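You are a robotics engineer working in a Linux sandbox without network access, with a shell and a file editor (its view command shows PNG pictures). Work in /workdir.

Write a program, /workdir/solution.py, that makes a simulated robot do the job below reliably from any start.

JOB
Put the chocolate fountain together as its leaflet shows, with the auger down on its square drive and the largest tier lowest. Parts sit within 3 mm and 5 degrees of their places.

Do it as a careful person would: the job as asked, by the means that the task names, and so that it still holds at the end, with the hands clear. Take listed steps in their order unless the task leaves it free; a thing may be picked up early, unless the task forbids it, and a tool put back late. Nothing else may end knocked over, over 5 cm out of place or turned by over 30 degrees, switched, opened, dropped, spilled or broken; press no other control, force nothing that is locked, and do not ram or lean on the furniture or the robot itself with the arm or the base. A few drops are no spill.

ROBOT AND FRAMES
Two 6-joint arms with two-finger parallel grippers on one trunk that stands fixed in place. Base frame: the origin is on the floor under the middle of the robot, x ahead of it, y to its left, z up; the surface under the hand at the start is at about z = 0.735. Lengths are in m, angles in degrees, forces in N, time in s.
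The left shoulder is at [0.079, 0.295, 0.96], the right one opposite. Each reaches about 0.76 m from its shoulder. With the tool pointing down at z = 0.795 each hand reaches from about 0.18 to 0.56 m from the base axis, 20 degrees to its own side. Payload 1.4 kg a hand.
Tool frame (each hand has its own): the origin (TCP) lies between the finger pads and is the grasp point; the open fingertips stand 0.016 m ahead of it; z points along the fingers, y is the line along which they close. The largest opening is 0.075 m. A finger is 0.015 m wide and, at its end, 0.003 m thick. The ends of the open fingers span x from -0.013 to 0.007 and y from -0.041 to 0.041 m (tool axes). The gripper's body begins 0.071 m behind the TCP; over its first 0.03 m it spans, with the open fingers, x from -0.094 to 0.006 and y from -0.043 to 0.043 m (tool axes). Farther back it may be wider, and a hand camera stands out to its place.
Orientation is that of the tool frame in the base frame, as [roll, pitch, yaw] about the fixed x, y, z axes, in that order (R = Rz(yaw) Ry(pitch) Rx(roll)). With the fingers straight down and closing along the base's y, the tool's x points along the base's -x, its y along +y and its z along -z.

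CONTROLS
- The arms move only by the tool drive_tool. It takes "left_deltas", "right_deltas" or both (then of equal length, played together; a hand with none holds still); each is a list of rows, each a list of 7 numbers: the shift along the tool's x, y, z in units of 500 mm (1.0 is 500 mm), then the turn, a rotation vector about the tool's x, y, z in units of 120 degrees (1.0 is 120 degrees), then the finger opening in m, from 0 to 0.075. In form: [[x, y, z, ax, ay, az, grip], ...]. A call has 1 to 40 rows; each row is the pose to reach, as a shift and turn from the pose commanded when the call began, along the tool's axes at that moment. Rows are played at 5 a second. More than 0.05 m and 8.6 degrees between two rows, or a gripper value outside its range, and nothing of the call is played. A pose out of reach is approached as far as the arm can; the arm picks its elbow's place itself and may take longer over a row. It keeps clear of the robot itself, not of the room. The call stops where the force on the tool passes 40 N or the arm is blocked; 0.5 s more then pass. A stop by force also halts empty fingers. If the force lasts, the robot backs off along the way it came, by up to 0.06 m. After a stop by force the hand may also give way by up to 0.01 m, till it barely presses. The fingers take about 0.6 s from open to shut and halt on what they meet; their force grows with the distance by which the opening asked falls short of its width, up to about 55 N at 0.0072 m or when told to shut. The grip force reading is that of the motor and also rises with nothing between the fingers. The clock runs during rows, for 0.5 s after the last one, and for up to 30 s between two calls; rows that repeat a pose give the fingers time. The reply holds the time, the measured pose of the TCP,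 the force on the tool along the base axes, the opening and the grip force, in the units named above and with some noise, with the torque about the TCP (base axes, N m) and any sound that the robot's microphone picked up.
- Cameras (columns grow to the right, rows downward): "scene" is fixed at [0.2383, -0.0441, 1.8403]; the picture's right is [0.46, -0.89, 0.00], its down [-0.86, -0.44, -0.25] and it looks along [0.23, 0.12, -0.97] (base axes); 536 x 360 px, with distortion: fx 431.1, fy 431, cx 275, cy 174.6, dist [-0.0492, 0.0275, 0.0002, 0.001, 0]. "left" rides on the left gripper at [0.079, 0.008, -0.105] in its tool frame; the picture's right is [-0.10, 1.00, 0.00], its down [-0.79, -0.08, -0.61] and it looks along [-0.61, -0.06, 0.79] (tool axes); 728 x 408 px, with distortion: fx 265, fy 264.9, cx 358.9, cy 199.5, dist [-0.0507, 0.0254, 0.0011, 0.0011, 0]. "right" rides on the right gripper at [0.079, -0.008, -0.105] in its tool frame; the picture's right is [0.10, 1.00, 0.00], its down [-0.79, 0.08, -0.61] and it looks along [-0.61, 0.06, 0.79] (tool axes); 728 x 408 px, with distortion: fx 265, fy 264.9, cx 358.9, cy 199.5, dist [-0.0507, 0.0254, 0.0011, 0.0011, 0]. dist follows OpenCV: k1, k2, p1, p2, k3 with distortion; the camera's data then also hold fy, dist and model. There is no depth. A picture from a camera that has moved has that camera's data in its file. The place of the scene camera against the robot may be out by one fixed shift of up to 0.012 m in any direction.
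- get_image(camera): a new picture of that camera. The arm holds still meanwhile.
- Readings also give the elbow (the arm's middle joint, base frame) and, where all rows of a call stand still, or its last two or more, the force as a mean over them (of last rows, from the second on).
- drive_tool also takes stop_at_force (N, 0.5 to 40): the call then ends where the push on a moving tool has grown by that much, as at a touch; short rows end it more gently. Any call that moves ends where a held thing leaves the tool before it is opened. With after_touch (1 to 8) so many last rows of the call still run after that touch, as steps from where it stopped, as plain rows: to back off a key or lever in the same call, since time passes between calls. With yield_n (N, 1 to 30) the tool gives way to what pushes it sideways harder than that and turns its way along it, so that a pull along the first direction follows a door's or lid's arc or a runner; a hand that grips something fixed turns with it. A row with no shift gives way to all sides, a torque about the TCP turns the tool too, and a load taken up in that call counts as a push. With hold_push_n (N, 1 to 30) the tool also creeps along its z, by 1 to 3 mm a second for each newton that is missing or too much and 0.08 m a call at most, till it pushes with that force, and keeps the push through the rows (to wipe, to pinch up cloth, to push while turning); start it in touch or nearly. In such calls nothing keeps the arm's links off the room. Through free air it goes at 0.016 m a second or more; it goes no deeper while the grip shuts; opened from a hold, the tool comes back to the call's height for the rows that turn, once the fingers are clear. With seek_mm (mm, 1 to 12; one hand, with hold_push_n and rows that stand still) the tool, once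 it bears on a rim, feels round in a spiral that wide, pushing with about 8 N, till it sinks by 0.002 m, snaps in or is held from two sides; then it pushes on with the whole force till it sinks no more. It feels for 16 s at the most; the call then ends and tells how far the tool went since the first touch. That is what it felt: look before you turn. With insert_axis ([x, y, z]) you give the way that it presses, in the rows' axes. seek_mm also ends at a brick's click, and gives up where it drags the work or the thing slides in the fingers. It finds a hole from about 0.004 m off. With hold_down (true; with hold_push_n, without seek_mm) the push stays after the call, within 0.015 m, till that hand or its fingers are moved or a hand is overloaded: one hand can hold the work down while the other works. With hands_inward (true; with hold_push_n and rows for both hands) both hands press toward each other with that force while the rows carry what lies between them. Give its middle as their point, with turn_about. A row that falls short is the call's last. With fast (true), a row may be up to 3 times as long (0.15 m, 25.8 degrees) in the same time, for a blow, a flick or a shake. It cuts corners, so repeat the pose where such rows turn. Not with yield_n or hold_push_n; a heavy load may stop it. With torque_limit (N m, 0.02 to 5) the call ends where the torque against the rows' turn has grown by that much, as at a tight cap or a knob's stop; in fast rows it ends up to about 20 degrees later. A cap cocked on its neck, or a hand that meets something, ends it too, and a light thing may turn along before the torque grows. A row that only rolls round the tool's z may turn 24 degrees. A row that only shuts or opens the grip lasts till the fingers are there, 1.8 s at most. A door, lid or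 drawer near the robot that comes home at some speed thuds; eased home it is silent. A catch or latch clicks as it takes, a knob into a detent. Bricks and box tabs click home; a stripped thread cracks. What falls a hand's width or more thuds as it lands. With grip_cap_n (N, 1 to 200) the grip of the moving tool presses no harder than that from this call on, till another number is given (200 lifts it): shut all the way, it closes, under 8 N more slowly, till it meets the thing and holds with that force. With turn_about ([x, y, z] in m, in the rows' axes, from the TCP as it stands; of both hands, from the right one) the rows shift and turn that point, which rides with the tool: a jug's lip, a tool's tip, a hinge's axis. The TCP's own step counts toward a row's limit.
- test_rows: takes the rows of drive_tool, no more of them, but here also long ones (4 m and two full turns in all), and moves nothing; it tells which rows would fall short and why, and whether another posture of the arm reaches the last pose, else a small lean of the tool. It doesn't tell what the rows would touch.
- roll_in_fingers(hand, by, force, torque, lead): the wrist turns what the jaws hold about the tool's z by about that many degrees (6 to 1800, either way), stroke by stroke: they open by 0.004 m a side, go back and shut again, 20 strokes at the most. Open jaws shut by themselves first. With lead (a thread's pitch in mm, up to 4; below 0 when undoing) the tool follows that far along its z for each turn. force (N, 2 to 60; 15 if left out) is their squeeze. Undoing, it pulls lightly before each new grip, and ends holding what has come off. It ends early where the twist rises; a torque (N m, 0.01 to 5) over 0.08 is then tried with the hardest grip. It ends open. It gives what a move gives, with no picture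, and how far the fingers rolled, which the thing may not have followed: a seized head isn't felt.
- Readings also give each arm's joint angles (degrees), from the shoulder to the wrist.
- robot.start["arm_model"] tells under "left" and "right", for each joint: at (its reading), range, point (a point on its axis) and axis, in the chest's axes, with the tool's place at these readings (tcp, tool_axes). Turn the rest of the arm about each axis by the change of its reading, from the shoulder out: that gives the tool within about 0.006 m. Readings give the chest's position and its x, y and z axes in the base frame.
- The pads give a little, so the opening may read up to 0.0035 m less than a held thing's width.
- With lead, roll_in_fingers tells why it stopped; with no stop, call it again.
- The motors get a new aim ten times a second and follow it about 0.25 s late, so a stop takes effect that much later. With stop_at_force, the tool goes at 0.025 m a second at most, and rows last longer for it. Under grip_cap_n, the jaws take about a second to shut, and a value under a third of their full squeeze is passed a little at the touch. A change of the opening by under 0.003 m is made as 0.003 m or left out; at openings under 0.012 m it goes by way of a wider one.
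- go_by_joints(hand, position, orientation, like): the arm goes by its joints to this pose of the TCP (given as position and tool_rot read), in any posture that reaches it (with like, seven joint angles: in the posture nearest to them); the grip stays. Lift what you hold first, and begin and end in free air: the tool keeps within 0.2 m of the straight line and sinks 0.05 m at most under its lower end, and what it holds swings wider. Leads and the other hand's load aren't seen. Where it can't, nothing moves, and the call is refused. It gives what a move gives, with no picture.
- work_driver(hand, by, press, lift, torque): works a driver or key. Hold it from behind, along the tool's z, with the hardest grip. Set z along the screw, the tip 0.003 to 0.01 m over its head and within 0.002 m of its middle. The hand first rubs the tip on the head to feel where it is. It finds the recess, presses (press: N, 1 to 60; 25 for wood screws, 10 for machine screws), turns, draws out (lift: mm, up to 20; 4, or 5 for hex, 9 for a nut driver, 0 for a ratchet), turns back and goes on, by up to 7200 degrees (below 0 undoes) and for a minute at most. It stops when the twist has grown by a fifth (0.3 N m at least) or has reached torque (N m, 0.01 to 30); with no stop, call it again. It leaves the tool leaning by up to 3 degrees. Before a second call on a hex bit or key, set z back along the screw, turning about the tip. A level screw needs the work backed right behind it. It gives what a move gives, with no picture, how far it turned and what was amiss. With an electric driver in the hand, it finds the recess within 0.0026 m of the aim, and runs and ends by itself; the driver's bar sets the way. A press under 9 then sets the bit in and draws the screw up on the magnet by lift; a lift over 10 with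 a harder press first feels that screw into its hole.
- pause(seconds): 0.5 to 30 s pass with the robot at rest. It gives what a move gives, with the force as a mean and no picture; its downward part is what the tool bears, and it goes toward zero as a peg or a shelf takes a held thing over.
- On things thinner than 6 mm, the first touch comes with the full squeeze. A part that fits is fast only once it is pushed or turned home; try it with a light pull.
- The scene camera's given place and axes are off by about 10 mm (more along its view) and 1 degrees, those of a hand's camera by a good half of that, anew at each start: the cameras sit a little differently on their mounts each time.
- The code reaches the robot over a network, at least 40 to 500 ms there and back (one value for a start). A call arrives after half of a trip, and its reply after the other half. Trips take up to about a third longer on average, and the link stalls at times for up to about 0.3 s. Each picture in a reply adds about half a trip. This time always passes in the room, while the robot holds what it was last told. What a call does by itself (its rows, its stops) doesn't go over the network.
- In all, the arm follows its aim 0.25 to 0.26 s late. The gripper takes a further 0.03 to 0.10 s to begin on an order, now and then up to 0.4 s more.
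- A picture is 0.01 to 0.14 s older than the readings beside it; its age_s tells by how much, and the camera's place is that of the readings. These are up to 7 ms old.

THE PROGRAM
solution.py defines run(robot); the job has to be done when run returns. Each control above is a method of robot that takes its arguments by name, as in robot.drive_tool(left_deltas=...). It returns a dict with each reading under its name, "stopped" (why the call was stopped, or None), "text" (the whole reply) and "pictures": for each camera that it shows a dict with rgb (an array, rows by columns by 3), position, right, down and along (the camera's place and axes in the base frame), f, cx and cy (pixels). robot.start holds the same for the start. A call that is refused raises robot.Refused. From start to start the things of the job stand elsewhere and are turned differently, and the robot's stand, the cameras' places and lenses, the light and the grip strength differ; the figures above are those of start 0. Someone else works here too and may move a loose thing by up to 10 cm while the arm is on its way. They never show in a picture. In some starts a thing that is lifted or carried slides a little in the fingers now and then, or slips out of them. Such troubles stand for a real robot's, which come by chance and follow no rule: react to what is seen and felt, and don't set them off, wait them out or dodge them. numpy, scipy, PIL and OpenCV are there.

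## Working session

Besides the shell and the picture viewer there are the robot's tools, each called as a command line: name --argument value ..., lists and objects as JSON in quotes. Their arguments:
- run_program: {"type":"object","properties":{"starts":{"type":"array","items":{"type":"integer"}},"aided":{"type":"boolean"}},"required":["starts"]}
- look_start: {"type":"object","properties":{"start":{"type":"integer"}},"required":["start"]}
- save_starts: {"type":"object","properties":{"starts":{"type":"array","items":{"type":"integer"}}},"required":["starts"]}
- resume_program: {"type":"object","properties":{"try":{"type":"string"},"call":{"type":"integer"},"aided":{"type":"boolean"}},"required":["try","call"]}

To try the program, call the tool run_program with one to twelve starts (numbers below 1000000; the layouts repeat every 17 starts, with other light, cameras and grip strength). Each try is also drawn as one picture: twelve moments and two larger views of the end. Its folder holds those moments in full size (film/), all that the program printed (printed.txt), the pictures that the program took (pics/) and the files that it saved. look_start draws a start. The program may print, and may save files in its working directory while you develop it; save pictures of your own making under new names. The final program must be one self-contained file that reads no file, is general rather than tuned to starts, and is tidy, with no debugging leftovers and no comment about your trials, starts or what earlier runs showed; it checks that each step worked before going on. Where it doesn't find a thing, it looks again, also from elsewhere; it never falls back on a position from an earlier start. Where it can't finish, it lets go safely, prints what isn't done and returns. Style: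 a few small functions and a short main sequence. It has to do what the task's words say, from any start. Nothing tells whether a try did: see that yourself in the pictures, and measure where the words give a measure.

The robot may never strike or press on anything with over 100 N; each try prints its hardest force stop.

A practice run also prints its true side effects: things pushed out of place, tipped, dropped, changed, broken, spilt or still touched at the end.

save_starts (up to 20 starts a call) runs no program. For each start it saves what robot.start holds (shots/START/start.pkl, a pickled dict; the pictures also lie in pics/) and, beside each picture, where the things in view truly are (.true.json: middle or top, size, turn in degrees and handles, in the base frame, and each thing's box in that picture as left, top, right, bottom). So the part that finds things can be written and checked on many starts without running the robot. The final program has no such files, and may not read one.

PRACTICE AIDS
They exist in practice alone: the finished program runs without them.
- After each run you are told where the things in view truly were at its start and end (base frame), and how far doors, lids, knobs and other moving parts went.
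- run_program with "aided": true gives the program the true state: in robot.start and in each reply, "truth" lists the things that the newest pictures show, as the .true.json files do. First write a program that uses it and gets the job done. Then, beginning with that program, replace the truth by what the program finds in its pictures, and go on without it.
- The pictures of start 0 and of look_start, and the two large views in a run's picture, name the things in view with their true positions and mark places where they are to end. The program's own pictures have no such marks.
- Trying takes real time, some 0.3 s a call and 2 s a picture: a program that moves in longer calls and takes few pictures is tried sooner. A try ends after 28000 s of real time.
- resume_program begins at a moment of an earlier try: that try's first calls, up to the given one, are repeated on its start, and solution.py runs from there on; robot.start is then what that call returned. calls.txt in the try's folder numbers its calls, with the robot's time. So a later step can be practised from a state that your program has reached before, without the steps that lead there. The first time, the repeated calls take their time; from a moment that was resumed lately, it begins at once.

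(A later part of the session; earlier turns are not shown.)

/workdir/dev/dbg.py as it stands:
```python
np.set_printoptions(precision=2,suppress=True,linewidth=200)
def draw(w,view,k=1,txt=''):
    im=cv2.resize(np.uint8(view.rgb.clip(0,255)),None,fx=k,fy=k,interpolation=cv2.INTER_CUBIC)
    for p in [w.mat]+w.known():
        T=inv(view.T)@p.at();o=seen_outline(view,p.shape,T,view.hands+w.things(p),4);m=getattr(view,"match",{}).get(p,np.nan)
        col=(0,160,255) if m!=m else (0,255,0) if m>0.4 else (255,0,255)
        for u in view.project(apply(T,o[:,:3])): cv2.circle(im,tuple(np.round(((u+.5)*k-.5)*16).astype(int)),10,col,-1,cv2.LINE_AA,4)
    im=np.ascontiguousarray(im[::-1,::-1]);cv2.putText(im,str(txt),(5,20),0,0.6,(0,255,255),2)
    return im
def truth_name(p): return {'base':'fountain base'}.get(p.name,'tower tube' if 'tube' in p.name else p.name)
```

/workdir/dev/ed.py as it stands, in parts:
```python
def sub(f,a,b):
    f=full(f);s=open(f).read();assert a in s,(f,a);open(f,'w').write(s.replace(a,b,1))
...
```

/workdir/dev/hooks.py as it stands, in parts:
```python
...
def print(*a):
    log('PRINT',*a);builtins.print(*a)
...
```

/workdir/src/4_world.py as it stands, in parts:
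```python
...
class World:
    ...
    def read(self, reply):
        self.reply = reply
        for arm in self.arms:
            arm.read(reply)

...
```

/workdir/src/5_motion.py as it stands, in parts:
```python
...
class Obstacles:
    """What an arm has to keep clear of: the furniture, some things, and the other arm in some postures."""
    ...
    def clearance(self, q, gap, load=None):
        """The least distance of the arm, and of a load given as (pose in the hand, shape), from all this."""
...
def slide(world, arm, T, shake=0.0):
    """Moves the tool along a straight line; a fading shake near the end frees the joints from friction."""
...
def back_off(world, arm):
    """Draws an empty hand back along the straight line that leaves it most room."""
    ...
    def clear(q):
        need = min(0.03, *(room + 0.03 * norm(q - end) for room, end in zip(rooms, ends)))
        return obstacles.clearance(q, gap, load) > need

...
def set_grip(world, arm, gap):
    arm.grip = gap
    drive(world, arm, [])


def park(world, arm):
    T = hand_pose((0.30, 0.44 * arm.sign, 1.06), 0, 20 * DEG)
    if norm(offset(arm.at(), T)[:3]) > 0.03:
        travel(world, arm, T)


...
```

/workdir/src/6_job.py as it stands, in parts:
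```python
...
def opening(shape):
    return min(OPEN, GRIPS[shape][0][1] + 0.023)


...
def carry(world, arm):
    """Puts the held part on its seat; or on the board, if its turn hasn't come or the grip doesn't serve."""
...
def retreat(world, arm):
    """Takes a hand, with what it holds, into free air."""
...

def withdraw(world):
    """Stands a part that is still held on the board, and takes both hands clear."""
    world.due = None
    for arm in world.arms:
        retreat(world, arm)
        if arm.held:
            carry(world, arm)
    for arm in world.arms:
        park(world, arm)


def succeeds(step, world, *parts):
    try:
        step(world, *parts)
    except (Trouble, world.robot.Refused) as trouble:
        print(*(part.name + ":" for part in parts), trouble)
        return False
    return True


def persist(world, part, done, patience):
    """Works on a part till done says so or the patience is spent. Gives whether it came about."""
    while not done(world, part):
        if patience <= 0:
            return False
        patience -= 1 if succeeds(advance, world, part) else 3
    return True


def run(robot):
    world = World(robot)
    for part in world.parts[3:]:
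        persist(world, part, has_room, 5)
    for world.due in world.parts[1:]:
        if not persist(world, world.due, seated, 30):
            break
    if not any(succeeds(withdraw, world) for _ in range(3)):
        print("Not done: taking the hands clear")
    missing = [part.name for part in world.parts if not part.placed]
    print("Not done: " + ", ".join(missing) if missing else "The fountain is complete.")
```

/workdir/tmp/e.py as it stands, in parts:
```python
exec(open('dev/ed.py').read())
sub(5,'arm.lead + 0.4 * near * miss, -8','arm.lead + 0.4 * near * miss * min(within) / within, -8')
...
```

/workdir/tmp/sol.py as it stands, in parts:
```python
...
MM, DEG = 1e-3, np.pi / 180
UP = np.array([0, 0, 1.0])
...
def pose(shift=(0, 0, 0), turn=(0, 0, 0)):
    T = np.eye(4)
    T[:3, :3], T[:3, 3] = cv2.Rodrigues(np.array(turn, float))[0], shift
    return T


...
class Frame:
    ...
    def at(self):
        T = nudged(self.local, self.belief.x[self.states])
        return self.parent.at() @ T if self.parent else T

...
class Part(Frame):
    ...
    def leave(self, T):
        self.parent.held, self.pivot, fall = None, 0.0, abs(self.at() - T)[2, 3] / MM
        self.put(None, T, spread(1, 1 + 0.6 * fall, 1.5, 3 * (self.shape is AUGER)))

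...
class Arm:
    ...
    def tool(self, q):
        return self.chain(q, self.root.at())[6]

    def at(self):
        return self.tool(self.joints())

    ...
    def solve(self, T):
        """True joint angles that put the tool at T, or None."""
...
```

```bash
cd /workdir && cat src/1_geom.py src/2_belief.py
```

```text
"""Puts the chocolate fountain together with two arms, guided by the hand cameras.

A Kalman filter holds the errors of both arms and cameras and the poses of all parts. Every
picture updates it by fitting the known outlines to the edges that the picture shows.
"""
from itertools import product

import cv2
import numpy as np
from numpy.linalg import inv, norm
from scipy.linalg import block_diag
from scipy.ndimage import map_coordinates, maximum_filter
from scipy.spatial import ConvexHull, KDTree
from scipy.spatial.transform import Rotation

MM, DEG = 1e-3, np.pi / 180
UP = np.array([0, 0, 1.0])
TABLE, BOARD = 0.735, 0.747
MAT = np.array([0.1566, 0.3717])
OPEN = 0.075
RANDOM = np.random.default_rng(0)


# ---------------------------------------------------------------- geometry

def pose(shift=(0, 0, 0), turn=(0, 0, 0)):
    T = np.eye(4)
    T[:3, :3], T[:3, 3] = cv2.Rodrigues(np.array(turn, float))[0], shift
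    return T


def nudged(T, d):
    return T @ pose(d[:3], d[3:])


def offset(A, B):
    """Shift and rotation vector that lead from pose A to pose B, in the axes of A."""
    T = inv(A) @ B
    return np.concatenate([T[:3, 3], Rotation.from_matrix(T[:3, :3]).as_rotvec()])


def apply(T, points):
    return points @ T[:3, :3].T + T[:3, 3]


def unit(v):
    return v / (norm(v, axis=-1, keepdims=True) + 1e-12)


def best_of(options):
    """The option that begins with the highest score."""
    return max(options, key=lambda option: option[0])


def spread(xy, z, tilt, yaw):
    """Standard deviations of a pose, from mm and degrees."""
    return np.array([xy * MM, xy * MM, z * MM, tilt * DEG, tilt * DEG, yaw * DEG])


def ring(radius, angle, height):
    return np.column_stack(np.broadcast_arrays(radius * np.cos(angle), radius * np.sin(angle), height))


def along(line, step):
    """Evenly spaced points on a polyline, each with its direction (rows of six)."""
    run = np.r_[0, np.cumsum(norm(np.diff(line, axis=0), axis=1))]
    at = np.arange(step / 2, run[-1], step)
    i = np.searchsorted(run, at) - 1
    way = unit(line[i + 1] - line[i])
    return np.c_[line[i] + way * (at - run[i])[:, None], way]


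class Convex:
    """The convex hull of some corners (mm)."""

    def __init__(self, corners):
        self.corners = np.array(list(corners)) * MM
        hull = ConvexHull(self.corners)
        self.planes = np.unique(hull.equations.round(5), axis=0)
        self.cloud = np.vstack([self.corners] + [along(self.corners[s], 0.04)[:, :3] for s in hull.simplices])

    def heights(self, points):
        return points @ self.planes[:, :3].T + self.planes[:, 3]

    def distance(self, T, points):
        """About the least distance to some points, which T takes into the hull's frame."""
        planes = self.planes @ T
        return (planes[:, :3] @ points.T + planes[:, 3:]).max(0).min()

    def hides(self, eye, points):
        start, end = self.heights(eye) - 1.5 * MM, self.heights(points) - 1.5 * MM
        t = start / (start - end + 1e-12)
        return np.where(start > end, t, 0).max(1, initial=0) < np.where(start < end, t, 1).min(1, initial=1)


def box(*spans):
    return Convex(product(*spans))


class Lines:
    """A shape that is known by some polylines (mm)."""

    def __init__(self, *lines):
        self.lines = [np.array(line) * MM for line in lines]

    def outline(self, eye, step):
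        return np.vstack([np.zeros((0, 6))] + [along(line, step) for line in self.lines])


class Turned(Lines):
    """A solid of revolution; its corners are (radius, height, is sharp) in mm, outside first."""

    def __init__(self, corners, *lines):
        super().__init__(*lines)
        corners = np.array(corners, float)
        self.at, self.sharp = corners[:, :2] * MM, corners[:, 2] > 0
        self.run = np.roll(self.at, -1, 0) - self.at
        self.radius, self.height = self.at.max(0)
        rings = np.vstack([self.at, along(self.at, 0.012)[:, :2]])
        self.cloud = np.vstack([ring(r, np.arange(0, 2 * np.pi, 0.008 / (r + 0.001)), z) for r, z in rings]
                               + [super().outline(None, 0.006)[:, :3]])
        self.hull = Convex(np.vstack([ring(max(self.radius, 0.012), np.arange(12) * np.pi / 6, z)
                                      for z in (0, self.height)]) / MM)

    def hides(self, eye, points):
        """Whether the solid cuts the line of sight to each point."""
        ray, (r, z), (dr, dz) = eye - points, self.at.T, self.run.T + 1e-6
        r0, r1 = r + dr / dz * (points[:, 2:] - z), dr / dz * ray[:, 2:]
        a = (ray[:, :2] ** 2).sum(1)[:, None] - r1 * r1 + 1e-15
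        b = (ray[:, :2] * points[:, :2]).sum(1)[:, None] - r0 * r1
        disc = b * b - a * ((points[:, :2] ** 2).sum(1)[:, None] - r0 * r0)
        t = (np.multiply.outer([-1, 1], np.sqrt(abs(disc))) - b) / a
        u = (points[:, 2:] + t * ray[:, 2:] - z) / dz
        return ((disc > 0) & (t * norm(ray, axis=1)[:, None] > 1.5 * MM) & (t < 1) & (u >= 0) & (u <= 1)).any((0, 2))

    def outline(self, eye, step):
        """The rims and silhouettes that are seen from eye."""
        far, bearing = np.hypot(*eye[:2]), np.arctan2(eye[1], eye[0])
        normal = unit(self.run[:, ::-1] * [1, -1])
        level = normal[:, 0] * self.at[:, 0] - normal[:, 1] * (eye[2] - self.at[:, 1])
        found = [super().outline(eye, step)]
        for i, ((r, z), (dr, dz)) in enumerate(zip(self.at, self.run)):
            t = np.linspace(0, 2 * np.pi, int(2 * np.pi * r / step), endpoint=False)
            before, after = (normal[j, 0] * far * np.cos(t - bearing) > level[j] for j in (i - 1, i))
            t = t[before | after if self.sharp[i] else before != after]
            found.append(np.c_[ring(r, t, z), ring(1, t + np.pi / 2, 0)])
            if abs(level[i]) < abs(normal[i, 0] * far):
                for t in bearing + np.array([-1, 1]) * np.arccos(level[i] / (normal[i, 0] * far)):
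                    found.append(along(ring(np.array([r, r + dr]), t, [z, z + dz]), step))
        found = np.vstack(found)
        return found[~self.hides(eye, found[:, :3])]


def tier(r):
    d = r - 22
    return Turned([(r - 2, 0, 0), (r, 0.5, 1), (r - 0.09 * d, 7.8, 0), (r - 0.3 * d, 13.1, 0), (r - 0.6 * d, 16.7, 0),
                   (21, 18.2, 1), (21, 32, 1), (16.7, 32, 1), (16.7, 18.2, 1), (r - 0.4 * d, 11, 0)])


SQUARE = np.array([(1, 1, 1), (-1, 1, 1), (-1, -1, 1), (1, -1, 1), (1, 1, 1)])
BASE = Turned([(0, 0, 0), (67, 1.5, 0), (71.6, 7.7, 0), (65.7, 47, 0), (63, 50, 0), (12.4, 50, 1), (12.4, 58.2, 0),
               (10.4, 62, 0), (0, 62, 0)])
BASIN = Turned([(12.8, 0, 1), (61, 0, 0), (81.4, 24.9, 0), (86, 26.7, 0), (86, 28, 1), (80.9, 27.7, 1), (57, 3, 0),
                (20, 3, 0), (20, 22, 1), (16, 22, 0), (16, 28.5, 0), (13.7, 31.9, 0), (12.8, 32, 1)])
FLIGHT, PITCH = np.arange(30, 150, 0.7), 22
AUGER = Turned([(0, 0, 0), (9, 0, 1), (9, 22, 1), (4.7, 22, 0), (4.7, 171, 0), (3.7, 172, 0), (0, 172, 0)],
               ring(12, (FLIGHT - 34.6) / PITCH * 2 * np.pi, FLIGHT))
TUBE = Turned([(16.8, 0, 1), (20.2, 0, 1), (20.2, 36, 1), (16.2, 36, 0), (16.2, 57.1, 0), (14.6, 59.7, 0),
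               (13, 60, 1), (13, 10, 1), (16.8, 10, 0)])
CROWN = Turned([(16.8, 0, 1), (20, 0, 1), (20, 14, 0), (27.9, 24, 1), (25, 24, 0), (16, 13, 0), (13.1, 12.9, 1),
                (13.1, 10, 0), (16.8, 10, 0)])
LARGE, MEDIUM, SMALL = tier(62), tier(50), tier(38.1)
MAT_EDGE = Lines(SQUARE * np.r_[MAT / MM, 0])
SHELF = box((-200, 165), (-436, 436), (792, 861))
SHELF_EDGES = Lines([(100, -434, 858), (163, -434, 858), (163, 434, 858), (100, 434, 858)],
                    [(163, -434, 794), (163, 434, 794)])
FINGER_EDGE = np.array([(-33.3, 0.8, -17.9), (-7.1, 0, 13.9), (4.8, 0.1, 14.9), (5.5, 2.6, 14.6), (5.2, 7.5, -11.8),
                        (5.4, 18.7, -39.3)])
OPEN_FINGERS = Lines(*((FINGER_EDGE + (0, 37.5, 0)) * (1, side, 1) for side in (1, -1)))


# ---------------------------------------------------------------- what is known

class Belief:
    """Kalman filter over the small errors of all frames."""

    def __init__(self):
        self.x, self.P = np.zeros(0), np.zeros((0, 0))

    def add(self, sd):
        self.x, self.P = np.r_[self.x, 0 * sd], block_diag(self.P, np.diag(sd ** 2))
        return np.arange(len(self.x) - len(sd), len(self.x))

    def blur(self, states, sd, keep=1.0):
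        keep = np.broadcast_to(keep, len(states))
        self.x[states] *= keep
        self.P[states] *= keep[:, None]
        self.P[:, states] *= keep
        self.P[states, states] += sd ** 2

    def between(self, a, b):
        """The pose of frame b in frame a, and its derivative by the states."""
        T, H = inv(a.at()) @ b.at(), np.zeros((6, len(self.x)))
        for i in a.depends() ^ b.depends():
            self.x[i] += 1e-6
            D = inv(a.at() @ T) @ b.at()
            self.x[i] -= 1e-6
            H[:, i] = D[[0, 1, 2, 2, 0, 1], [3, 3, 3, 1, 2, 0]] / 1e-6
        return T, H

    def learn(self, a, b, seen, info, pull):
        """Takes in that b was seen from a at a pose, with the fit's curvature and slope there."""
        before = self.x.copy()
        for _ in range(4):
            T, H = self.between(a, b)
            gain = self.P @ H.T @ inv(np.eye(6) + info @ H @ self.P @ H.T)
            step = before + gain @ (info @ (offset(T, seen) + H @ (self.x - before)) + pull) - self.x
            self.x += step
            if abs(step).max() < 0.01:
                break
        self.P -= gain @ info @ H @ self.P
        self.P = (self.P + self.P.T) / 2


class Frame:
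    """A pose in a parent frame (None for the room), with six states for its error."""

    def __init__(self, belief, parent, local, sd):
        self.belief, self.parent, self.local, self.states = belief, parent, local, belief.add(sd)

    def at(self):
        T = nudged(self.local, self.belief.x[self.states])
        return self.parent.at() @ T if self.parent else T

    def depends(self):
        return set(self.states) | (self.parent.depends() if self.parent else set())

    def put(self, parent, T, sd):
        self.parent, self.local = parent, inv(parent.at()) @ T if parent else T
        self.belief.blur(self.states, sd, 0.0)

    def doubt(self, xy, z, tilt=0.0, yaw=0.0, pivot=0.0):
        """The covariance of all states for a shift (mm) of this frame and a turn (degrees) about a height."""
        root = np.diag(spread(xy, z, tilt, yaw))
        root[[0, 1], [4, 3]] = np.array([-1, 1]) * pivot * tilt * DEG
        root = np.eye(len(self.belief.x))[:, self.states] @ root
        return root @ root.T


class Part(Frame):
    """A thing of the job; level is the height of its foot in the finished fountain."""

    def __init__(self, belief, name, shape, colour, level, weight):
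        super().__init__(belief, None, pose(), np.zeros(6))
        self.name, self.shape, self.colour, self.level, self.weight = name, shape, colour, level * MM, weight
        self.known = self.placed = False
        self.pivot, self.misses = 0.0, 0

    def wobble(self, xy, z, turn):
        """The doubt from a shift, and a turn about the height at which it is held or about its foot."""
        return self.doubt(xy, z, turn, turn * (self.shape is AUGER), self.pivot)

    def loosen(self, xy, z, turn):
        self.belief.P += self.wobble(xy, z, turn)

    def take(self, arm, height):
        arm.held, self.pivot = self, height
        self.put(arm, self.at(), spread(0.5, 0.5, 0.5, 0))
        self.loosen(1.2, 1.2, 2)

    def leave(self, T):
        self.parent.held, self.pivot, fall = None, 0.0, abs(self.at() - T)[2, 3] / MM
        self.put(None, T, spread(1, 1 + 0.6 * fall, 1.5, 3 * (self.shape is AUGER)))

    def jumps(self, eye):
        """The sudden moves to reckon with where it doesn't match the picture of an arm's camera."""
        if isinstance(self.parent, Arm):
            return self.wobble(1.5, 2, 3), self.wobble(4, 6, 10)
        if self.shape is AUGER:
            return self.wobble(1, 1, 3),
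        pushed = (self.parent or self).doubt(5, 0.2) + eye.root.doubt(1.5, 1.5)
        return (pushed,) if self.placed else (pushed, pushed + self.wobble(0, 5, 9))


LINKS = np.array([(0, 0, 0), (20, 0, 0), (0, 0, 264), (-60, 0, 245), (0, 0, 74), (0, 0, 166.1), (44.2, 0, 0)]) * MM
LIMITS = np.array([(-148, 173), (-88, 118), (26, 175), (-88, 88), (2, 178), (-118, 118)]) * DEG
PLAY = np.array([0.15, 0.08, 0.08, 0.15, 0.15, 0.15])
STIFFNESS = np.array([80, 80, 80, 10, 10, 10])
MOUNTS = {"left": pose((0.0785, 0.0078, -0.1048), (-0.4965, -0.5473, 1.6018)),
          "right": pose((0.0793, -0.0081, -0.1045), (-0.5336, -0.4836, 1.4155))}
FINGER = [np.array([(-7, 0, 14), (-7, 2.6, 14), (5.5, 0, 15), (5.5, 2.6, 15),
                    (-30, 0, -14), (-30, 8, -14), (5.5, 0, -14), (5.5, 8, -14)]),
          np.array([(-30, 0, -14), (-30, 8, -14), (5.5, 0, -14), (5.5, 8, -14), (5.5, 19, -39), (5.5, 24, -62),
                    (-88, 0, -66), (-88, 24, -66), *product((-90, 5.5), (0, 24), (-74,))])]
FINGERS = [(side, Convex(piece * (1, side, 1))) for piece in FINGER for side in (1, -1)]
LIMBS = [(6, box((-94, 6), (-46, 46), (-100, -71))), (6, box((-92, 6), (-46, 46), (-71, -59))),
         (4, box((-33, 33), (-33, 33), (-33, 66))),
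         (3, box((-95, 32), (-42, 42), (-32, 104))), (2, box((-90, 10), (-38, 38), (-35, 245))),
         (1, box((-45, 45), (-50, 50), (0, 300)))]
CAMERA = box((-14, 14), (-14, 14), (-27, -2))


class Arm:
    """An arm's true pose: its joint readings plus learnt offsets, sag and play."""

    def __init__(self, belief, side):
        self.belief, self.side, self.sign = belief, side, 1 if side == "left" else -1
        self.axes = np.array([(0, 0, -self.sign), *[(0, 1, 0)] * 3, (-self.sign, 0, 0), (0, 0, -self.sign), (0, 0, 0)])
        self.root = Frame(belief, None, pose((0.06, 0.3 * self.sign, 0.96)), spread(10, 10, 1.2, 1))
        self.offsets = belief.add(np.array([1, 1, 1, 4, 4, 4]) * DEG)
        self.sag = belief.add(np.array([0, 1.2, 1.5, 3, 5, 3, 0, 1.2, 1.2, 0.25, 0.2, 0.2]) * DEG)
        self.play = belief.add(np.zeros(6))
        self.camera = Frame(belief, self, MOUNTS[side], spread(7, 7, 0.4, 0.4))
        self.q, self.gap, self.held = np.zeros(6), OPEN, None
        self.aim, self.lead, self.grip = None, np.zeros(3), OPEN

    def read(self, reply):
        q = np.delete(reply[self.side + "_joint angles"], 2) * DEG
        moved = np.maximum(abs(q - self.q) / DEG - 0.11, 0)
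        keep = np.exp(-moved / [0.4, 20, 20, 20, 20, 20] - moved.max() / 60 - 0.03)
        self.belief.blur(self.play, np.sqrt(1 - keep ** 2) * PLAY * DEG, keep)
        self.q, self.gap, self.lever = q, reply[self.side + "_finger_gap"], self.levers(q)
        if self.aim is None:
            self.aim = q

    def chain(self, q, root):
        """The frames of the six joints and the tool."""
        frames = [root]
        for link, axis, angle in zip(LINKS, self.axes, [*q[:4], q[4] - np.pi / 2, q[5], 0]):
            frames.append(frames[-1] @ pose(link, axis * angle))
        return frames[1:]

    def levers(self, q, point=(-0.035, 0, -0.09)):
        """The lever of the hand's weight about each joint; then the links' own, and the side of the wrist's play."""
        frames = self.chain(q, pose())
        weight = apply(frames[6], np.array(point))
        hand = np.array([F[:3, :3] @ axis @ np.cross(UP, weight - F[:3, 3]) for F, axis in zip(frames, self.axes[:6])])
        return np.array([hand, [0, *-np.diff(hand[1:4]), *np.tanh(hand[3:] / (0.03, 0.01, 0.005))]])

    def error(self, levers):
        x = self.belief.x
        return x[self.offsets] + x[self.play] + (x[self.sag].reshape(2, 6) * levers).sum(0)

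    def droop(self, q):
        """By how much the true angles come to rest beyond commanded ones."""
        levers = self.levers(q)
        return self.error(levers) + (self.held.weight if self.held else 0) * levers[0] / STIFFNESS

    def pressing(self, q, depth):
        """The pose, lower by a depth, toward which the soft arm presses straight down if it is held up at q."""
        lever = self.levers(q, (0, 0, 0))[0]
        return self.tool(q + depth * lever / STIFFNESS / (lever ** 2 / STIFFNESS).sum())

    def joints(self):
        return self.q + self.error(self.lever)

    def tool(self, q):
        return self.chain(q, self.root.at())[6]

    def at(self):
        return self.tool(self.joints())

    def depends(self):
        return {*self.offsets, *self.sag, *self.play, *self.root.states}

    def solve(self, T):
        """True joint angles that put the tool at T, or None."""
        T = inv(self.root.at()) @ T
        wrist, x, z = apply(T, -LINKS[5] - LINKS[6]), T[:3, 0], T[:3, 2]
        out = unit(wrist * (1, 1, 0))
        pitch = np.arctan2(z @ out, z[2]) % (2 * np.pi)
        r, h = wrist @ out - 0.02 - 0.074 * np.sin(pitch), wrist[2] - 0.074 * np.cos(pitch)
        upper, fore = norm(LINKS[2:4], axis=1)
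        bend = np.arccos(np.clip((r * r + h * h - upper ** 2 - fore ** 2) / (2 * upper * fore), -1, 1))
        shoulder = np.arctan2(r, h) - np.arctan2(fore * np.sin(bend), upper + fore * np.cos(bend))
        elbow = bend + np.arctan2(60, 245)
        flat = np.cos(pitch) * out - np.sin(pitch) * UP
        q = np.array([-self.sign * np.arctan2(out[1], out[0]), shoulder, elbow, pitch - shoulder - elbow,
                      np.pi / 2 + self.sign * np.arcsin(np.clip(z[1] * out[0] - z[0] * out[1], -1, 1)),
                      -self.sign * np.arctan2(-flat @ T[:3, 1], flat @ x)])
        return q if self.room(q) > 2 * DEG else None

    def room(self, q):
        """How far the nearest joint is from its limit."""
        q = q - self.belief.x[self.offsets]
        return min((q - LIMITS[:, 0]).min(), (LIMITS[:, 1] - q).min())

    def bodies(self, q, gap):
        """(pose, shape) of the fingertips, the rest of the fingers, the camera and the limbs."""
        frames = self.chain(q, self.root.at())
        return ([(frames[6] @ pose((0, side * gap / 2, 0)), shape) for side, shape in FINGERS]
                + [(frames[6] @ self.camera.local, CAMERA)] + [(frames[i], shape) for i, shape in LIMBS])
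```

```bash
cd /workdir && cat src/3_vision.py build.sh dev/mm.sh; cat dev/hooks.py
```

```text
# ---------------------------------------------------------------- seeing

# Colours as ranges of warmth, log(r / b), of tint, log(r b / g g), and of brightness.
COLOURS = {"blue": [(-0.7, 0.22), (-0.28, 0.03), (80, 175)], "wood": [(0.38, 1.1), (-0.5, 0), (100, 999)],
           "red": [(0.55, 9), (0.45, 9), (30, 999)], "brown": [(0.45, 2.2), (-0.3, 0.5), (8, 110)],
           "gold": [(0.6, 9), (-9, -0.25), (25, 999)], "steel": [(-0.15, 0.38), (-0.25, 0.15), (60, 999)]}


class View:
    """A picture of a hand camera, prepared for finding edges and colours; its blue is that of the mat in it."""

    def __init__(self, arm, picture, reply):
        self.arm, self.reply, self.T = arm, reply, arm.camera.at()
        self.focal = np.array([picture["f"], picture.get("fy", picture["f"])])
        self.centre = np.array([picture["cx"], picture["cy"]])
        self.dist = np.array(picture.get("dist", np.zeros(5)))
        self.rgb = balanced(blurred(np.float32(picture["rgb"]), 0.7))
        self.image = 16 * np.sqrt(self.rgb + 8)
        gx, gy = (cv2.Sobel(self.image, cv2.CV_32F, *order) / 8 for order in ((1, 0), (0, 1)))
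        xx, yy, xy = (gx * gx).sum(2), (gy * gy).sum(2), (gx * gy).sum(2)
        edges = np.dstack([xx - yy, 2 * xy]) / (xx + yy + 100)[..., None]
        self.edges = [blurred(edges, blur) for blur in (2.5, 0.8)]
        r, g, b = np.log(self.rgb + 4).transpose(2, 0, 1)
        self.tints, self.colours = np.dstack([r - b, r + b - 2 * g, self.rgb.mean(2)]), dict(COLOURS)
        warmth, _, light = np.percentile(np.vstack([self.tints[self.coloured("blue") > 0], np.zeros(3)]), 40, 0)
        self.colours["blue"] = [(-0.7, max(warmth + 0.15, 0.04)), (-0.28, 0.12), (15, max(1.3 * light, 165))]
        self.mat_gain = np.float32((cv2.blur(self.coloured("blue"), (25, 25)) > 0.04) * max(1.45 + 3 * warmth, 1))

    def project(self, points):
        """Pixels of points that are given in the camera's frame."""
        x, y = (points[..., i] / np.maximum(points[..., 2], 1e-4) for i in (0, 1))
        r, (k1, k2, p1, p2, k3) = np.minimum(x * x + y * y, 3.5), self.dist
        gain = 1 + r * (k1 + r * (k2 + r * k3)) + 2 * (p1 * y + p2 * x)
        return np.stack([x * gain + p2 * r, y * gain + p1 * r], -1) * self.focal + self.centre

    def rays(self):
        """The directions of every fourth pixel."""
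        pixels = np.mgrid[:self.rgb.shape[0]:4, :self.rgb.shape[1]:4][::-1].reshape(2, -1).T
        flat = cv2.undistortPoints(((pixels - self.centre) / self.focal)[:, None].copy(), np.eye(3), self.dist)[:, 0]
        return unit(np.c_[flat, np.ones(len(flat))])

    def shows(self, points):
        pixels = self.project(points)
        return (points[:, 2] > 0.03) & (pixels > 3).all(1) & (pixels < np.array(self.rgb.shape[1::-1]) - 4).all(1)

    def normals(self, T, outline):
        pixels = self.project(apply(T, outline[:, :3]))
        way = unit(self.project(apply(T, outline[:, :3] + 1e-4 * outline[:, 3:])) - pixels)
        return pixels, way[:, ::-1] * (-1, 1)

    def coloured(self, colour):
        low, high = np.array(self.colours[colour], float).T
        return cv2.inRange(self.tints, low, high) / np.float32(255)

    def nearest_edges(self, pixels, normals, reach, of_mat):
        """For each pixel, how far along its normal the best edge lies, and how clear that is (0 to 1)."""
        steps = np.arange(-reach - 1.5, reach + 1.6, 0.5)
        line = pixels[:, None] + steps[:, None] * normals[:, None]
        strip = sum(sample(self.image, line + aside * normals[:, None, ::-1] * (1, -1)) for aside in (-1.2, 0, 1.2))
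        change = (strip[:, 2:] - strip[:, :-2]) / 3
        slope = change @ (1, 0, -1) * sample(self.mat_gain, line[:, 1:-1]) - 3 if of_mat else norm(change, axis=2)
        left, mid, right, steps = slope[:, :-2], slope[:, 1:-1], slope[:, 2:], steps[2:-2]
        score = (mid >= left) * (mid > right) * np.clip(mid - 2, 0, 40) * np.exp(-0.5 * (steps / (0.6 * reach)) ** 2)
        best = np.arange(len(score)), score.argmax(1)
        a, b, c = left[best], mid[best], right[best]
        fine = np.clip(0.25 * (a - c) / np.minimum(a - 2 * b + c, -1e-6), -0.5, 0.5)
        return steps[best[1]] + fine, (score[best] > 0) * np.clip((b - 3) / 8, 0, 1)


def sample(image, pixels):
    return cv2.remap(image, np.float32(pixels), None, cv2.INTER_LINEAR)


def blurred(image, pixels):
    return cv2.GaussianBlur(image, (0, 0), pixels)


def balanced(rgb):
    """The picture with its colours scaled so that the wooden table looks alike in any light."""
    r, g, b = rgb[::4, ::4].reshape(-1, 3).T + 1
    wood = (r > 1.1 * g) & (r < 1.45 * g) & (g > 1.2 * b) & (g < 1.9 * b) & (r > 0.7 * np.percentile(r, 97))
    return rgb * np.float32((232, 190, 133) / np.median([r[wood], g[wood], b[wood]], 1)) if wood.sum() > 300 else rgb


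def search(sights, cov):
    """Random search for the nudge that lays a thing's outlines, given as (view, pose, outline), on the edges."""
    values, vectors = np.linalg.eigh(cov)
    root = vectors * np.sqrt(abs(values))
    ways = [view.normals(T, outline)[1] for view, T, outline in sights]
    ways = [np.c_[n[:, 0] ** 2 - n[:, 1] ** 2, 2 * n[:, 0] * n[:, 1]] for n in ways]
    draws = RANDOM.normal(size=(700, 6)) * np.linspace(0, 2, 700)[:, None] ** 0.5
    for stage in range(7):
        nudges = draws @ root.T
        turns = Rotation.from_rotvec(-nudges[:, 3:]).as_matrix()
        score = sum((sample(view.edges[stage > 3], view.project(apply(T, outline[:, :3] @ turns + nudges[:, None, :3])))
                     * way).sum((1, 2)) for (view, T, outline), way in zip(sights, ways))
        score = score / (sum(map(len, ways)) + 5) - 0.003 * (draws ** 2).sum(1)
        best = draws[np.argsort(-score)[:12]]
        draws = np.vstack([best, np.repeat(best, 20, 0) + RANDOM.normal(size=(240, 6)) * 0.5 * 0.68 ** stage])
    return root @ best[0], score.max()


def seen_outline(view, shape, T, blockers, spacing):
    """The outline of a shape at pose T in the camera's frame, without what the blockers hide."""
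    outline = shape.outline(inv(T)[:3, 3], spacing * max(norm(T[:3, 3]), 0.1) / view.focal[0])
    outline = outline[view.shows(apply(T, outline[:, :3]))]
    return outline[unhidden(view.T[:3, 3], apply(view.T @ T, outline[:, :3]), blockers)]


def unhidden(eye, points, blockers):
    free = np.ones(len(points), bool)
    for T, shape in blockers:
        back = inv(T)
        free[free] = ~shape.hides(apply(back, eye), apply(back, points[free]))
    return free


def fit(view, shape, expected, cov, blockers, least=25):
    """Fits a shape's pose to the edges. Gives the matched share of its outline and what Belief.learn takes."""
    outline, nudge = seen_outline(view, shape, expected, blockers, 4), np.zeros(6)
    if len(outline) < least:
        return np.nan, None
    reaches = (60, 40, 24, 12, 6, 3, 2) if shape is MAT_EDGE else (4, 3, 2, 2)
    J = pixel_slopes(view, expected, outline)
    doubt = np.sqrt(((J @ cov) * J).sum(1).max())
    if shape is not MAT_EDGE and doubt > 2:
        nudge = search([(view, expected, outline[::1 + len(outline) // 100])], cov)[0]
    for reach in [r for r in reaches if r < 5 + 4 * doubt]:
        T = nudged(expected, nudge)
        if reach > 3:
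            outline = seen_outline(view, shape, T, blockers, 3)
            if len(outline) < least:
                return np.nan, None
        miss, clear = view.nearest_edges(*view.normals(T, outline), reach, shape is MAT_EDGE)
        J, step = pixel_slopes(view, T, outline), np.zeros(6)
        worth = clear * 100 / (len(outline) + 60) * min(4 / reach, 1) ** 3
        for _ in range(5):
            weight = worth / (1 + ((miss - J @ step) / (0.35 * reach)) ** 2) ** 2
            info, pull = J.T @ (J * weight[:, None]), J.T @ (weight * miss)
            step = np.linalg.solve(np.eye(6) + cov @ info, cov @ pull - nudge)
        nudge = nudge + step
    of_part = shape is not MAT_EDGE
    range_error = np.r_[inv(T)[:3, 3], 0, 0, 0] * 0.004 * of_part
    bias = np.diag(spread(0.25, 0.25, *[0.25 if of_part else 0.05] * 2) ** 2) + np.outer(range_error, range_error)
    trust = inv(np.eye(6) + info @ bias)
    return np.mean(clear * (abs(miss - J @ step) < 1)), (T, trust @ info, trust @ pull)


def pixel_slopes(view, T, outline):
    """How each outline pixel moves along its normal when the pose is nudged."""
    points, (pixels, normals) = outline[:, :3], view.normals(T, outline)
    G = np.column_stack([((view.project(apply(T, points + d)) - pixels) * normals).sum(1) for d in 1e-5 * np.eye(3)])
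    return np.c_[G, np.cross(points, G)] / 1e-5


CELL = 0.005
GRID = np.dstack(np.mgrid[0.1:0.85:CELL, -0.75:0.75:CELL])


def plan_view(views, images, height, caution=0.3):
    """The mean of some images, one for each view, on a level plane over the table."""
    points = np.c_[GRID.reshape(-1, 2), np.full(GRID[..., 0].size, height)]
    total, count = 0, caution
    for view, image in zip(views, images):
        local = apply(inv(view.T), points)
        pixels = view.project(local).reshape(GRID.shape)
        weight = sample(view.free, pixels / 4) * (view.shows(local) * 0.16 / (local ** 2).sum(1)).reshape(GRID.shape[:2])
        total, count = total + weight * sample(image, pixels), count + weight
    return total / count


def contrast(view, part, T):
    """How much more of a part's colour lies just inside its silhouette than just outside."""
    hull = cv2.convexHull(np.float32(view.project(apply(T, part.shape.cloud))))[:, 0]
    rings = hull.mean(0) + np.multiply.outer([0.6, 0.75, 0.9, 1.12, 1.2, 1.28], hull - hull.mean(0))
    free, seen = sample(view.free, rings / 4).reshape(2, -1), sample(view.marks[part.colour], rings).reshape(2, -1)
    inside, outside = (seen * free).sum(1) / (free.sum(1) + 3)
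    return inside - outside


def spots(views, part, table):
    """The places on the table that show a part's colour best."""
    seen = plan_view(views, [view.marks[part.colour] for view in views], BOARD + 0.4 * part.shape.height)
    size = min(part.shape.radius, 0.05) / CELL
    blobs = (blurred(seen, 0.6 * size) - blurred(seen, 1.5 * size)) * table
    peaks = (blobs == cv2.dilate(blobs, np.ones((7, 7)))) & (blobs > 0.03)
    return GRID[peaks][np.argsort(-blobs[peaks])[:10]]


def evidence(view, colour, things):
    """How much each pixel speaks for a part of a colour. Before things of the same colour, only crossing edges do."""
    explained, edges = np.float32(~view.near_mat), view.edges[1]
    for T, shape in things:
        points = apply(inv(view.T) @ T, shape.cloud)
        if points[:, 2].min() > 0.02:
            cv2.fillConvexPoly(explained, cv2.convexHull(np.int32(view.project(points))), 1)
    crossing = blurred(norm(edges, axis=2), 4) - norm(blurred(edges, 4), axis=2)
    weight = np.where(explained, 2.5 * crossing, ~view.lettered)
    return blurred(view.marks[colour] * weight - 0.4 * view.bare, 1.5)


def tumbled(seen, shape, things):
    """Poses of any attitude, on the table or on some things, in which a shape fills the best cells of a space."""
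    corner, filled = np.r_[GRID[0, 0], TABLE], np.zeros(seen.shape, bool)
    cells = (np.vstack([apply(T, thing.cloud) for T, thing in things]) - corner) / CELL + 0.5
    filled.flat[np.ravel_multi_index(np.int32(cells.T), seen.shape, "clip")] = True
    ground = maximum_filter((filled * np.arange(seen.shape[2])).max(2, initial=3), 5)
    seen = np.where(maximum_filter(filled, (3, 3, 1)), -0.3, seen)
    body, odds = RANDOM.choice(shape.cloud, 120) - UP * shape.height / 2, np.maximum(seen.ravel(), 1e-3) ** 4
    cells = np.unravel_index(RANDOM.choice(seen.size, 4000, p=odds / odds.sum()), seen.shape)
    draws, scores = np.c_[np.transpose(cells), RANDOM.uniform(-1.6, 1.6, (4000, 3)) * (1, 1, 0)], -np.ones(4000)
    for count in np.geomspace(3500, 40, 80).astype(int):
        tries = draws + RANDOM.normal(size=draws.shape) * (0.7, 0.7, 0.7, 0.012 / shape.height, 0.012 / shape.height, 0)
        x, y, z = (body @ Rotation.from_rotvec(-tries[:, 3:]).as_matrix() / CELL + tries[:, None, :3]).T
        rise = np.maximum(-z.min(0), np.minimum((map_coordinates(ground, [x, y], order=0) - z).max(0), 0))
        tries[:, 2] += rise
        score = map_coordinates(seen, [x, y, z + rise], order=1).mean(0)
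        draws, scores = np.where((score > scores)[:, None], tries, draws), np.maximum(score, scores)
        order = np.argsort(-scores)
        unlike = np.unique(draws[order] // (5, 5, 5, 0.5, 0.5, 1), axis=0, return_index=True)[1]
        draws, scores = (values[order[np.sort(unlike)[:count]]] for values in (draws, scores))
    for draw, flip in product(draws, (0, np.pi)):
        yield pose(corner + draw[:3] * CELL, draw[3:]) @ pose(turn=(flip, 0, 0)) @ pose(-UP * shape.height / 2)

#!/bin/bash
cd /workdir; cat src/[1-9]*.py > solution.py
if [ "$1" != final ]; then cat dev/dbg.py dev/hooks.py "$@" >> solution.py; fi
python3 -c "import ast;ast.parse(open('solution.py').read())"
export OMP_NUM_THREADS=1 OPENBLAS_NUM_THREADS=1; cd /workdir; cat src/[1-9]*.py > tmp/sol.py
(timeout 560 python3 tmp/m.py $1 > tmp/m1.txt 2>&1 & timeout 560 python3 tmp/m.py $2 > tmp/m2.txt 2>&1; wait); cat tmp/m1.txt tmp/m2.txt | uniq | cut -c1-600


# ---- debug hooks
import pickle,time,traceback,os,builtins
CAP=800
DBG=dict(n=0,calls=0,truth={},t0=time.time())
def log(*a):
    with open('log.txt','a') as f: builtins.print(*a,file=f)
def print(*a):
    log('PRINT',*a);builtins.print(*a)
def note_truth(o,w):
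    out=''
    for t in o.get('truth') or []:
        if 'board' in t['name'] or 'leaflet' in t['name']: continue
        k=(t['name'],tuple(t['centre']),t['tilt'],t['yaw'] if t['name'] in('auger','fountain base') else 0)
        if any(a.held and truth_name(a.held)==t['name'] and norm(middle(a.held.at(),a.held.shape)-t['centre'])<0.04 for a in w.arms):
            out='T%s/%d'%((np.array(t['centre'])/MM).round().astype(int),t['tilt'])+('/%d'%k[3] if k[3] else '');continue
        L=DBG['truth'].setdefault(t['name'],[])
        if not any(norm(np.subtract(k[1],j[1]))<0.0019 and abs(k[2]-j[2])<2 and abs(k[3]-j[3])<3 for j in L[-(4 if 'tube' in k[0] else 1):]): L.append(k);log('      TRUTH',*k)
    return out
_snap=World.snap
def snap(self,arm):
    g=self.robot.get_image;got=[]
    class P:
        def get_image(_,camera): got.append(g(camera=camera));return got[0]
    r=self.robot;self.robot=P();v=_snap(self,arm);self.robot=r;DBG['calls']+=1
    v.n=DBG['n'];DBG['n']+=1;note_truth(got[0],self)
    pickle.dump(dict(side=arm.side,pic=got[0]['pictures'][arm.side],truth=got[0].get('truth'),read={k:x for k,x in self.reply.items() if k not in('pictures','truth','arm_model')},state=dump(self)),open('v%03d.pkl'%v.n,'wb'))
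    return v
World.snap=snap
def frames_of(w): return [w.mat,*w.parts,w.goal]
def dump(w):
    F=[None,*w.arms,*frames_of(w)];plain=lambda o:{k:v for k,v in vars(o).items() if v is None or isinstance(v,(np.ndarray,np.generic,float,int,bool,str))}
    return dict(x=w.belief.x.copy(),P=w.belief.P.copy(),calls=DBG['calls'],w=plain(w),parts=[(F.index(p.parent),plain(p)) for p in frames_of(w)],arms=[(F.index(a.held),plain(a)) for a in w.arms])
def restore(w,d):
    F=[None,*w.arms,*frames_of(w)];w.belief.x=d['x'].copy();w.belief.P=d['P'].copy();vars(w).update(d['w'])
    for p,(i,v) in zip(frames_of(w),d['parts']): vars(p).update(v);p.parent=F[i]
    for a,(i,v) in zip(w.arms,d['arms']): vars(a).update(v);a.held=F[i]
def rel(w,p,G=None):
    G=seat(w,p) if G is None else G;T=inv(G)@p.at();R=G[:3,:3]
    return '%s@%s t%s'%(p.name,(R@T[:3,3]/MM).round(1),((R@T[:3,2])[:2]/DEG).round(1))+(' y%.0f'%(np.arctan2(T[1,0],T[0,0])/DEG) if p.shape is AUGER else '')
_look=World.look
def look(self,arm,*a,**k):
    T0=arm.at();H=[(x,x.held,inv(x.at())@x.held.at()) for x in self.arms if x.held]
    v=_look(self,arm,*a,**k)
    log('    look',v.n,arm.side[0],'c%d'%DBG['calls'],' '.join('%s:%d'%(p.name[:4],m*100) for p,m in v.match.items() if m>=0),'d',((arm.at()-T0)[:3,3]/MM).round(1),*['%s dh%s'%(rel(self,p),(offset(G,inv(x.at())@p.at())[:5]/[MM,MM,MM,DEG,DEG]).round(1)) for x,p,G in H])
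    cv2.imwrite('o%03d.jpg'%v.n,draw(self,v,1.5,v.n)[:,:,::-1])
    return v
World.look=look
_init=World.__init__
def init(self,robot):
    class R:
        def __getattr__(_,k): return getattr(robot,k)
        def drive_tool(_,**k): DBG['calls']+=1;return robot.drive_tool(**k)
    _init(self,R())
World.__init__=init
_drive=drive
def drive(world,arm,corners,*a,**k):
    if DBG['calls']>CAP: raise SystemError('cap')
    try: return _drive(world,arm,corners,*a,**k)
    finally:
        o=world.reply
        e=((arm.at()-arm.tool(corners[-1]))[:3,3]/MM+arm.lead/MM).round(1) if len(corners) else ''
        near=arm.held and norm(arm.held.at()[:2,3]-world.goal.at()[:2,3])<0.03
        log('  drive',arm.side[0],'t%.0f/%.0f'%(o['clock'],time.time()-DBG['t0']),(arm.at()[:3,3]/MM).round().astype(int),'e',e,'L',(arm.lead/MM).round(1),'F',np.round(o[arm.side+'_wrist_force']).astype(int),'g%.1f/%.0f'%(arm.gap/MM,o[arm.side+'_finger_force']),rel(world,arm.held,world.goal.at()) if near else '',note_truth(o,world),('STOP '+o['stopped']) if o['stopped'] else '',*['NOTE '+l for l in o['text'].split('\n') if 'sound' in l or 'short' in l or 'heard' in l])
def traced(name,after=None):
    f=globals()[name]
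    def g(*a,**k):
        log(name.upper(),*[getattr(x,'name',getattr(x,'side','')) for x in a[1:]],'c%d'%DBG['calls'],'rt%.0f'%(time.time()-DBG['t0']))
        r=f(*a,**k)
        if after: log(' =',name,after(r,*a))
        return r
    globals()[name]=g
traced('survey',lambda r,w,*a:[(p.name,middle(p.at(),p.shape).round(3).tolist(),round(np.arccos(min(1,p.at()[2,2]))/DEG)) if p.known else p.name+' MISSING' for p in w.parts if not(p.placed and p.parent)])
traced('measure_drive',lambda r,w:w.drive_turn/DEG)
traced('plan',lambda r,w,p,pk,m:(r[0].side,'tilts',[round(np.arctan2(-T[2,0],-T[2,2])/DEG) for T in r[1:3]],'q',[(r[0].solve(T)/DEG).round() for T in r[1:3] if r[0].solve(T) is not None],'cost %.1f'%cheapest(pk,m)[0],'' if r[3] is None else 'STAGE %s'%r[3][:3,2:].T))
traced('pick');traced('carry');traced('set_down',lambda r,w,*a:[rel(w,p) for p in w.parts if not p.placed][0]);traced('descend');traced('withdraw')
np.set_printoptions(precision=2,suppress=True,linewidth=200)
```

```bash
cd /workdir && cat dev/ed.py && python3 - <<'EOF'
exec(open('dev/ed.py').read())
sub(6,'''def withdraw(world):
    """Stands a part that is still held on the board, and takes both hands clear."""
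    world.due = None
    for arm in world.arms:
        retreat(world, arm)
        if arm.held:
            carry(world, arm)
    for arm in world.arms:
        park(world, arm)
''','''def let_go(world, arm):
    """Lowers the held part to whatever lies under it, and opens the hand."""
    part, obstacles, T = arm.held, Obstacles(world, arm), arm.at()
    for depth in np.arange(0, 0.4, 3 * MM):
        q = arm.solve(pose(-UP * depth) @ arm.at())
        if q is None or obstacles.clearance(q, arm.gap, (inv(arm.at()) @ part.at(), part.shape)) < 0:
            break
        T = arm.tool(q)
    slide(world, arm, T)
    part.leave(part.at())
    set_grip(world, arm, opening(part.shape))
    back_off(world, arm)


def withdraw(world, put_away):
    """Puts away a part that is still held, and takes both hands clear."""
    world.due = None
    for arm in world.arms:
        retreat(world, arm)
        if arm.held:
            put_away(world, arm)
    for arm in world.arms:
        park(world, arm)
''')
sub(6,'''def succeeds(step, world, *parts):
    try:
        step(world, *parts)
    except (Trouble, world.robot.Refused) as trouble:
        print(*(part.name + ":" for part in parts), trouble)
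''','''def succeeds(title, step, world, detail):
    try:
        step(world, detail)
    except (Trouble, world.robot.Refused) as trouble:
        print(f"{title}: {trouble}")
''')
sub(6,'succeeds(advance, world, part)','succeeds(part.name, advance, world, part)')
sub(6,'any(succeeds(withdraw, world) for _ in range(3))','any(succeeds("hands", withdraw, world, put_away) for put_away in (carry, carry, let_go, let_go))')
EOF
time bash dev/mm.sh "3" "16"
```

```text
def sub(f,a,b):
    f=full(f);s=open(f).read();assert a in s,(f,a);open(f,'w').write(s.replace(a,b,1))
def between(f,a,b,new):
    f=full(f);s=open(f).read();i=s.index(a);j=s.index(b,i) if b else len(s);open(f,'w').write(s[:i]+new+s[j:])
def full(f):
    import glob
    return glob.glob('src/%d_*.py'%f)[0] if isinstance(f,int) else f
3 [] crown r30 c2.0 STAGE[ 0.42 -0.1 ][0. 0. 1.]; crown r30 c0.9 STAGE[ 0.45 -0.12][0. 0. 1.]; basin l30 c2.8; auger l30 c1.3; lower l60 c2.2; large r60 c2.7; middl l70 c3.0; mediu r40 c1.8; upper l40 c1.5; small r30 c2.0; crown r40 c1.7;The fountain is complete.
 | 84s calls 264 rows 2261
16 [] basin l55 c3.1; auger r35 c1.4; lower l70 c3.5; large r60 c3.7; middl r40 c1.4; mediu r40 c1.6; upper r45 c1.3; small r48 c1.4; crown r40 c1.7;The fountain is complete.
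 | 52s calls 249 rows 2213
real	1m24.847s
user	2m14.490s
sys	0m0.153s
```

```bash
cd /workdir && ./build.sh && rm -rf tmp/src020 && cp -r src tmp/src020
```

```text
(no output)
```

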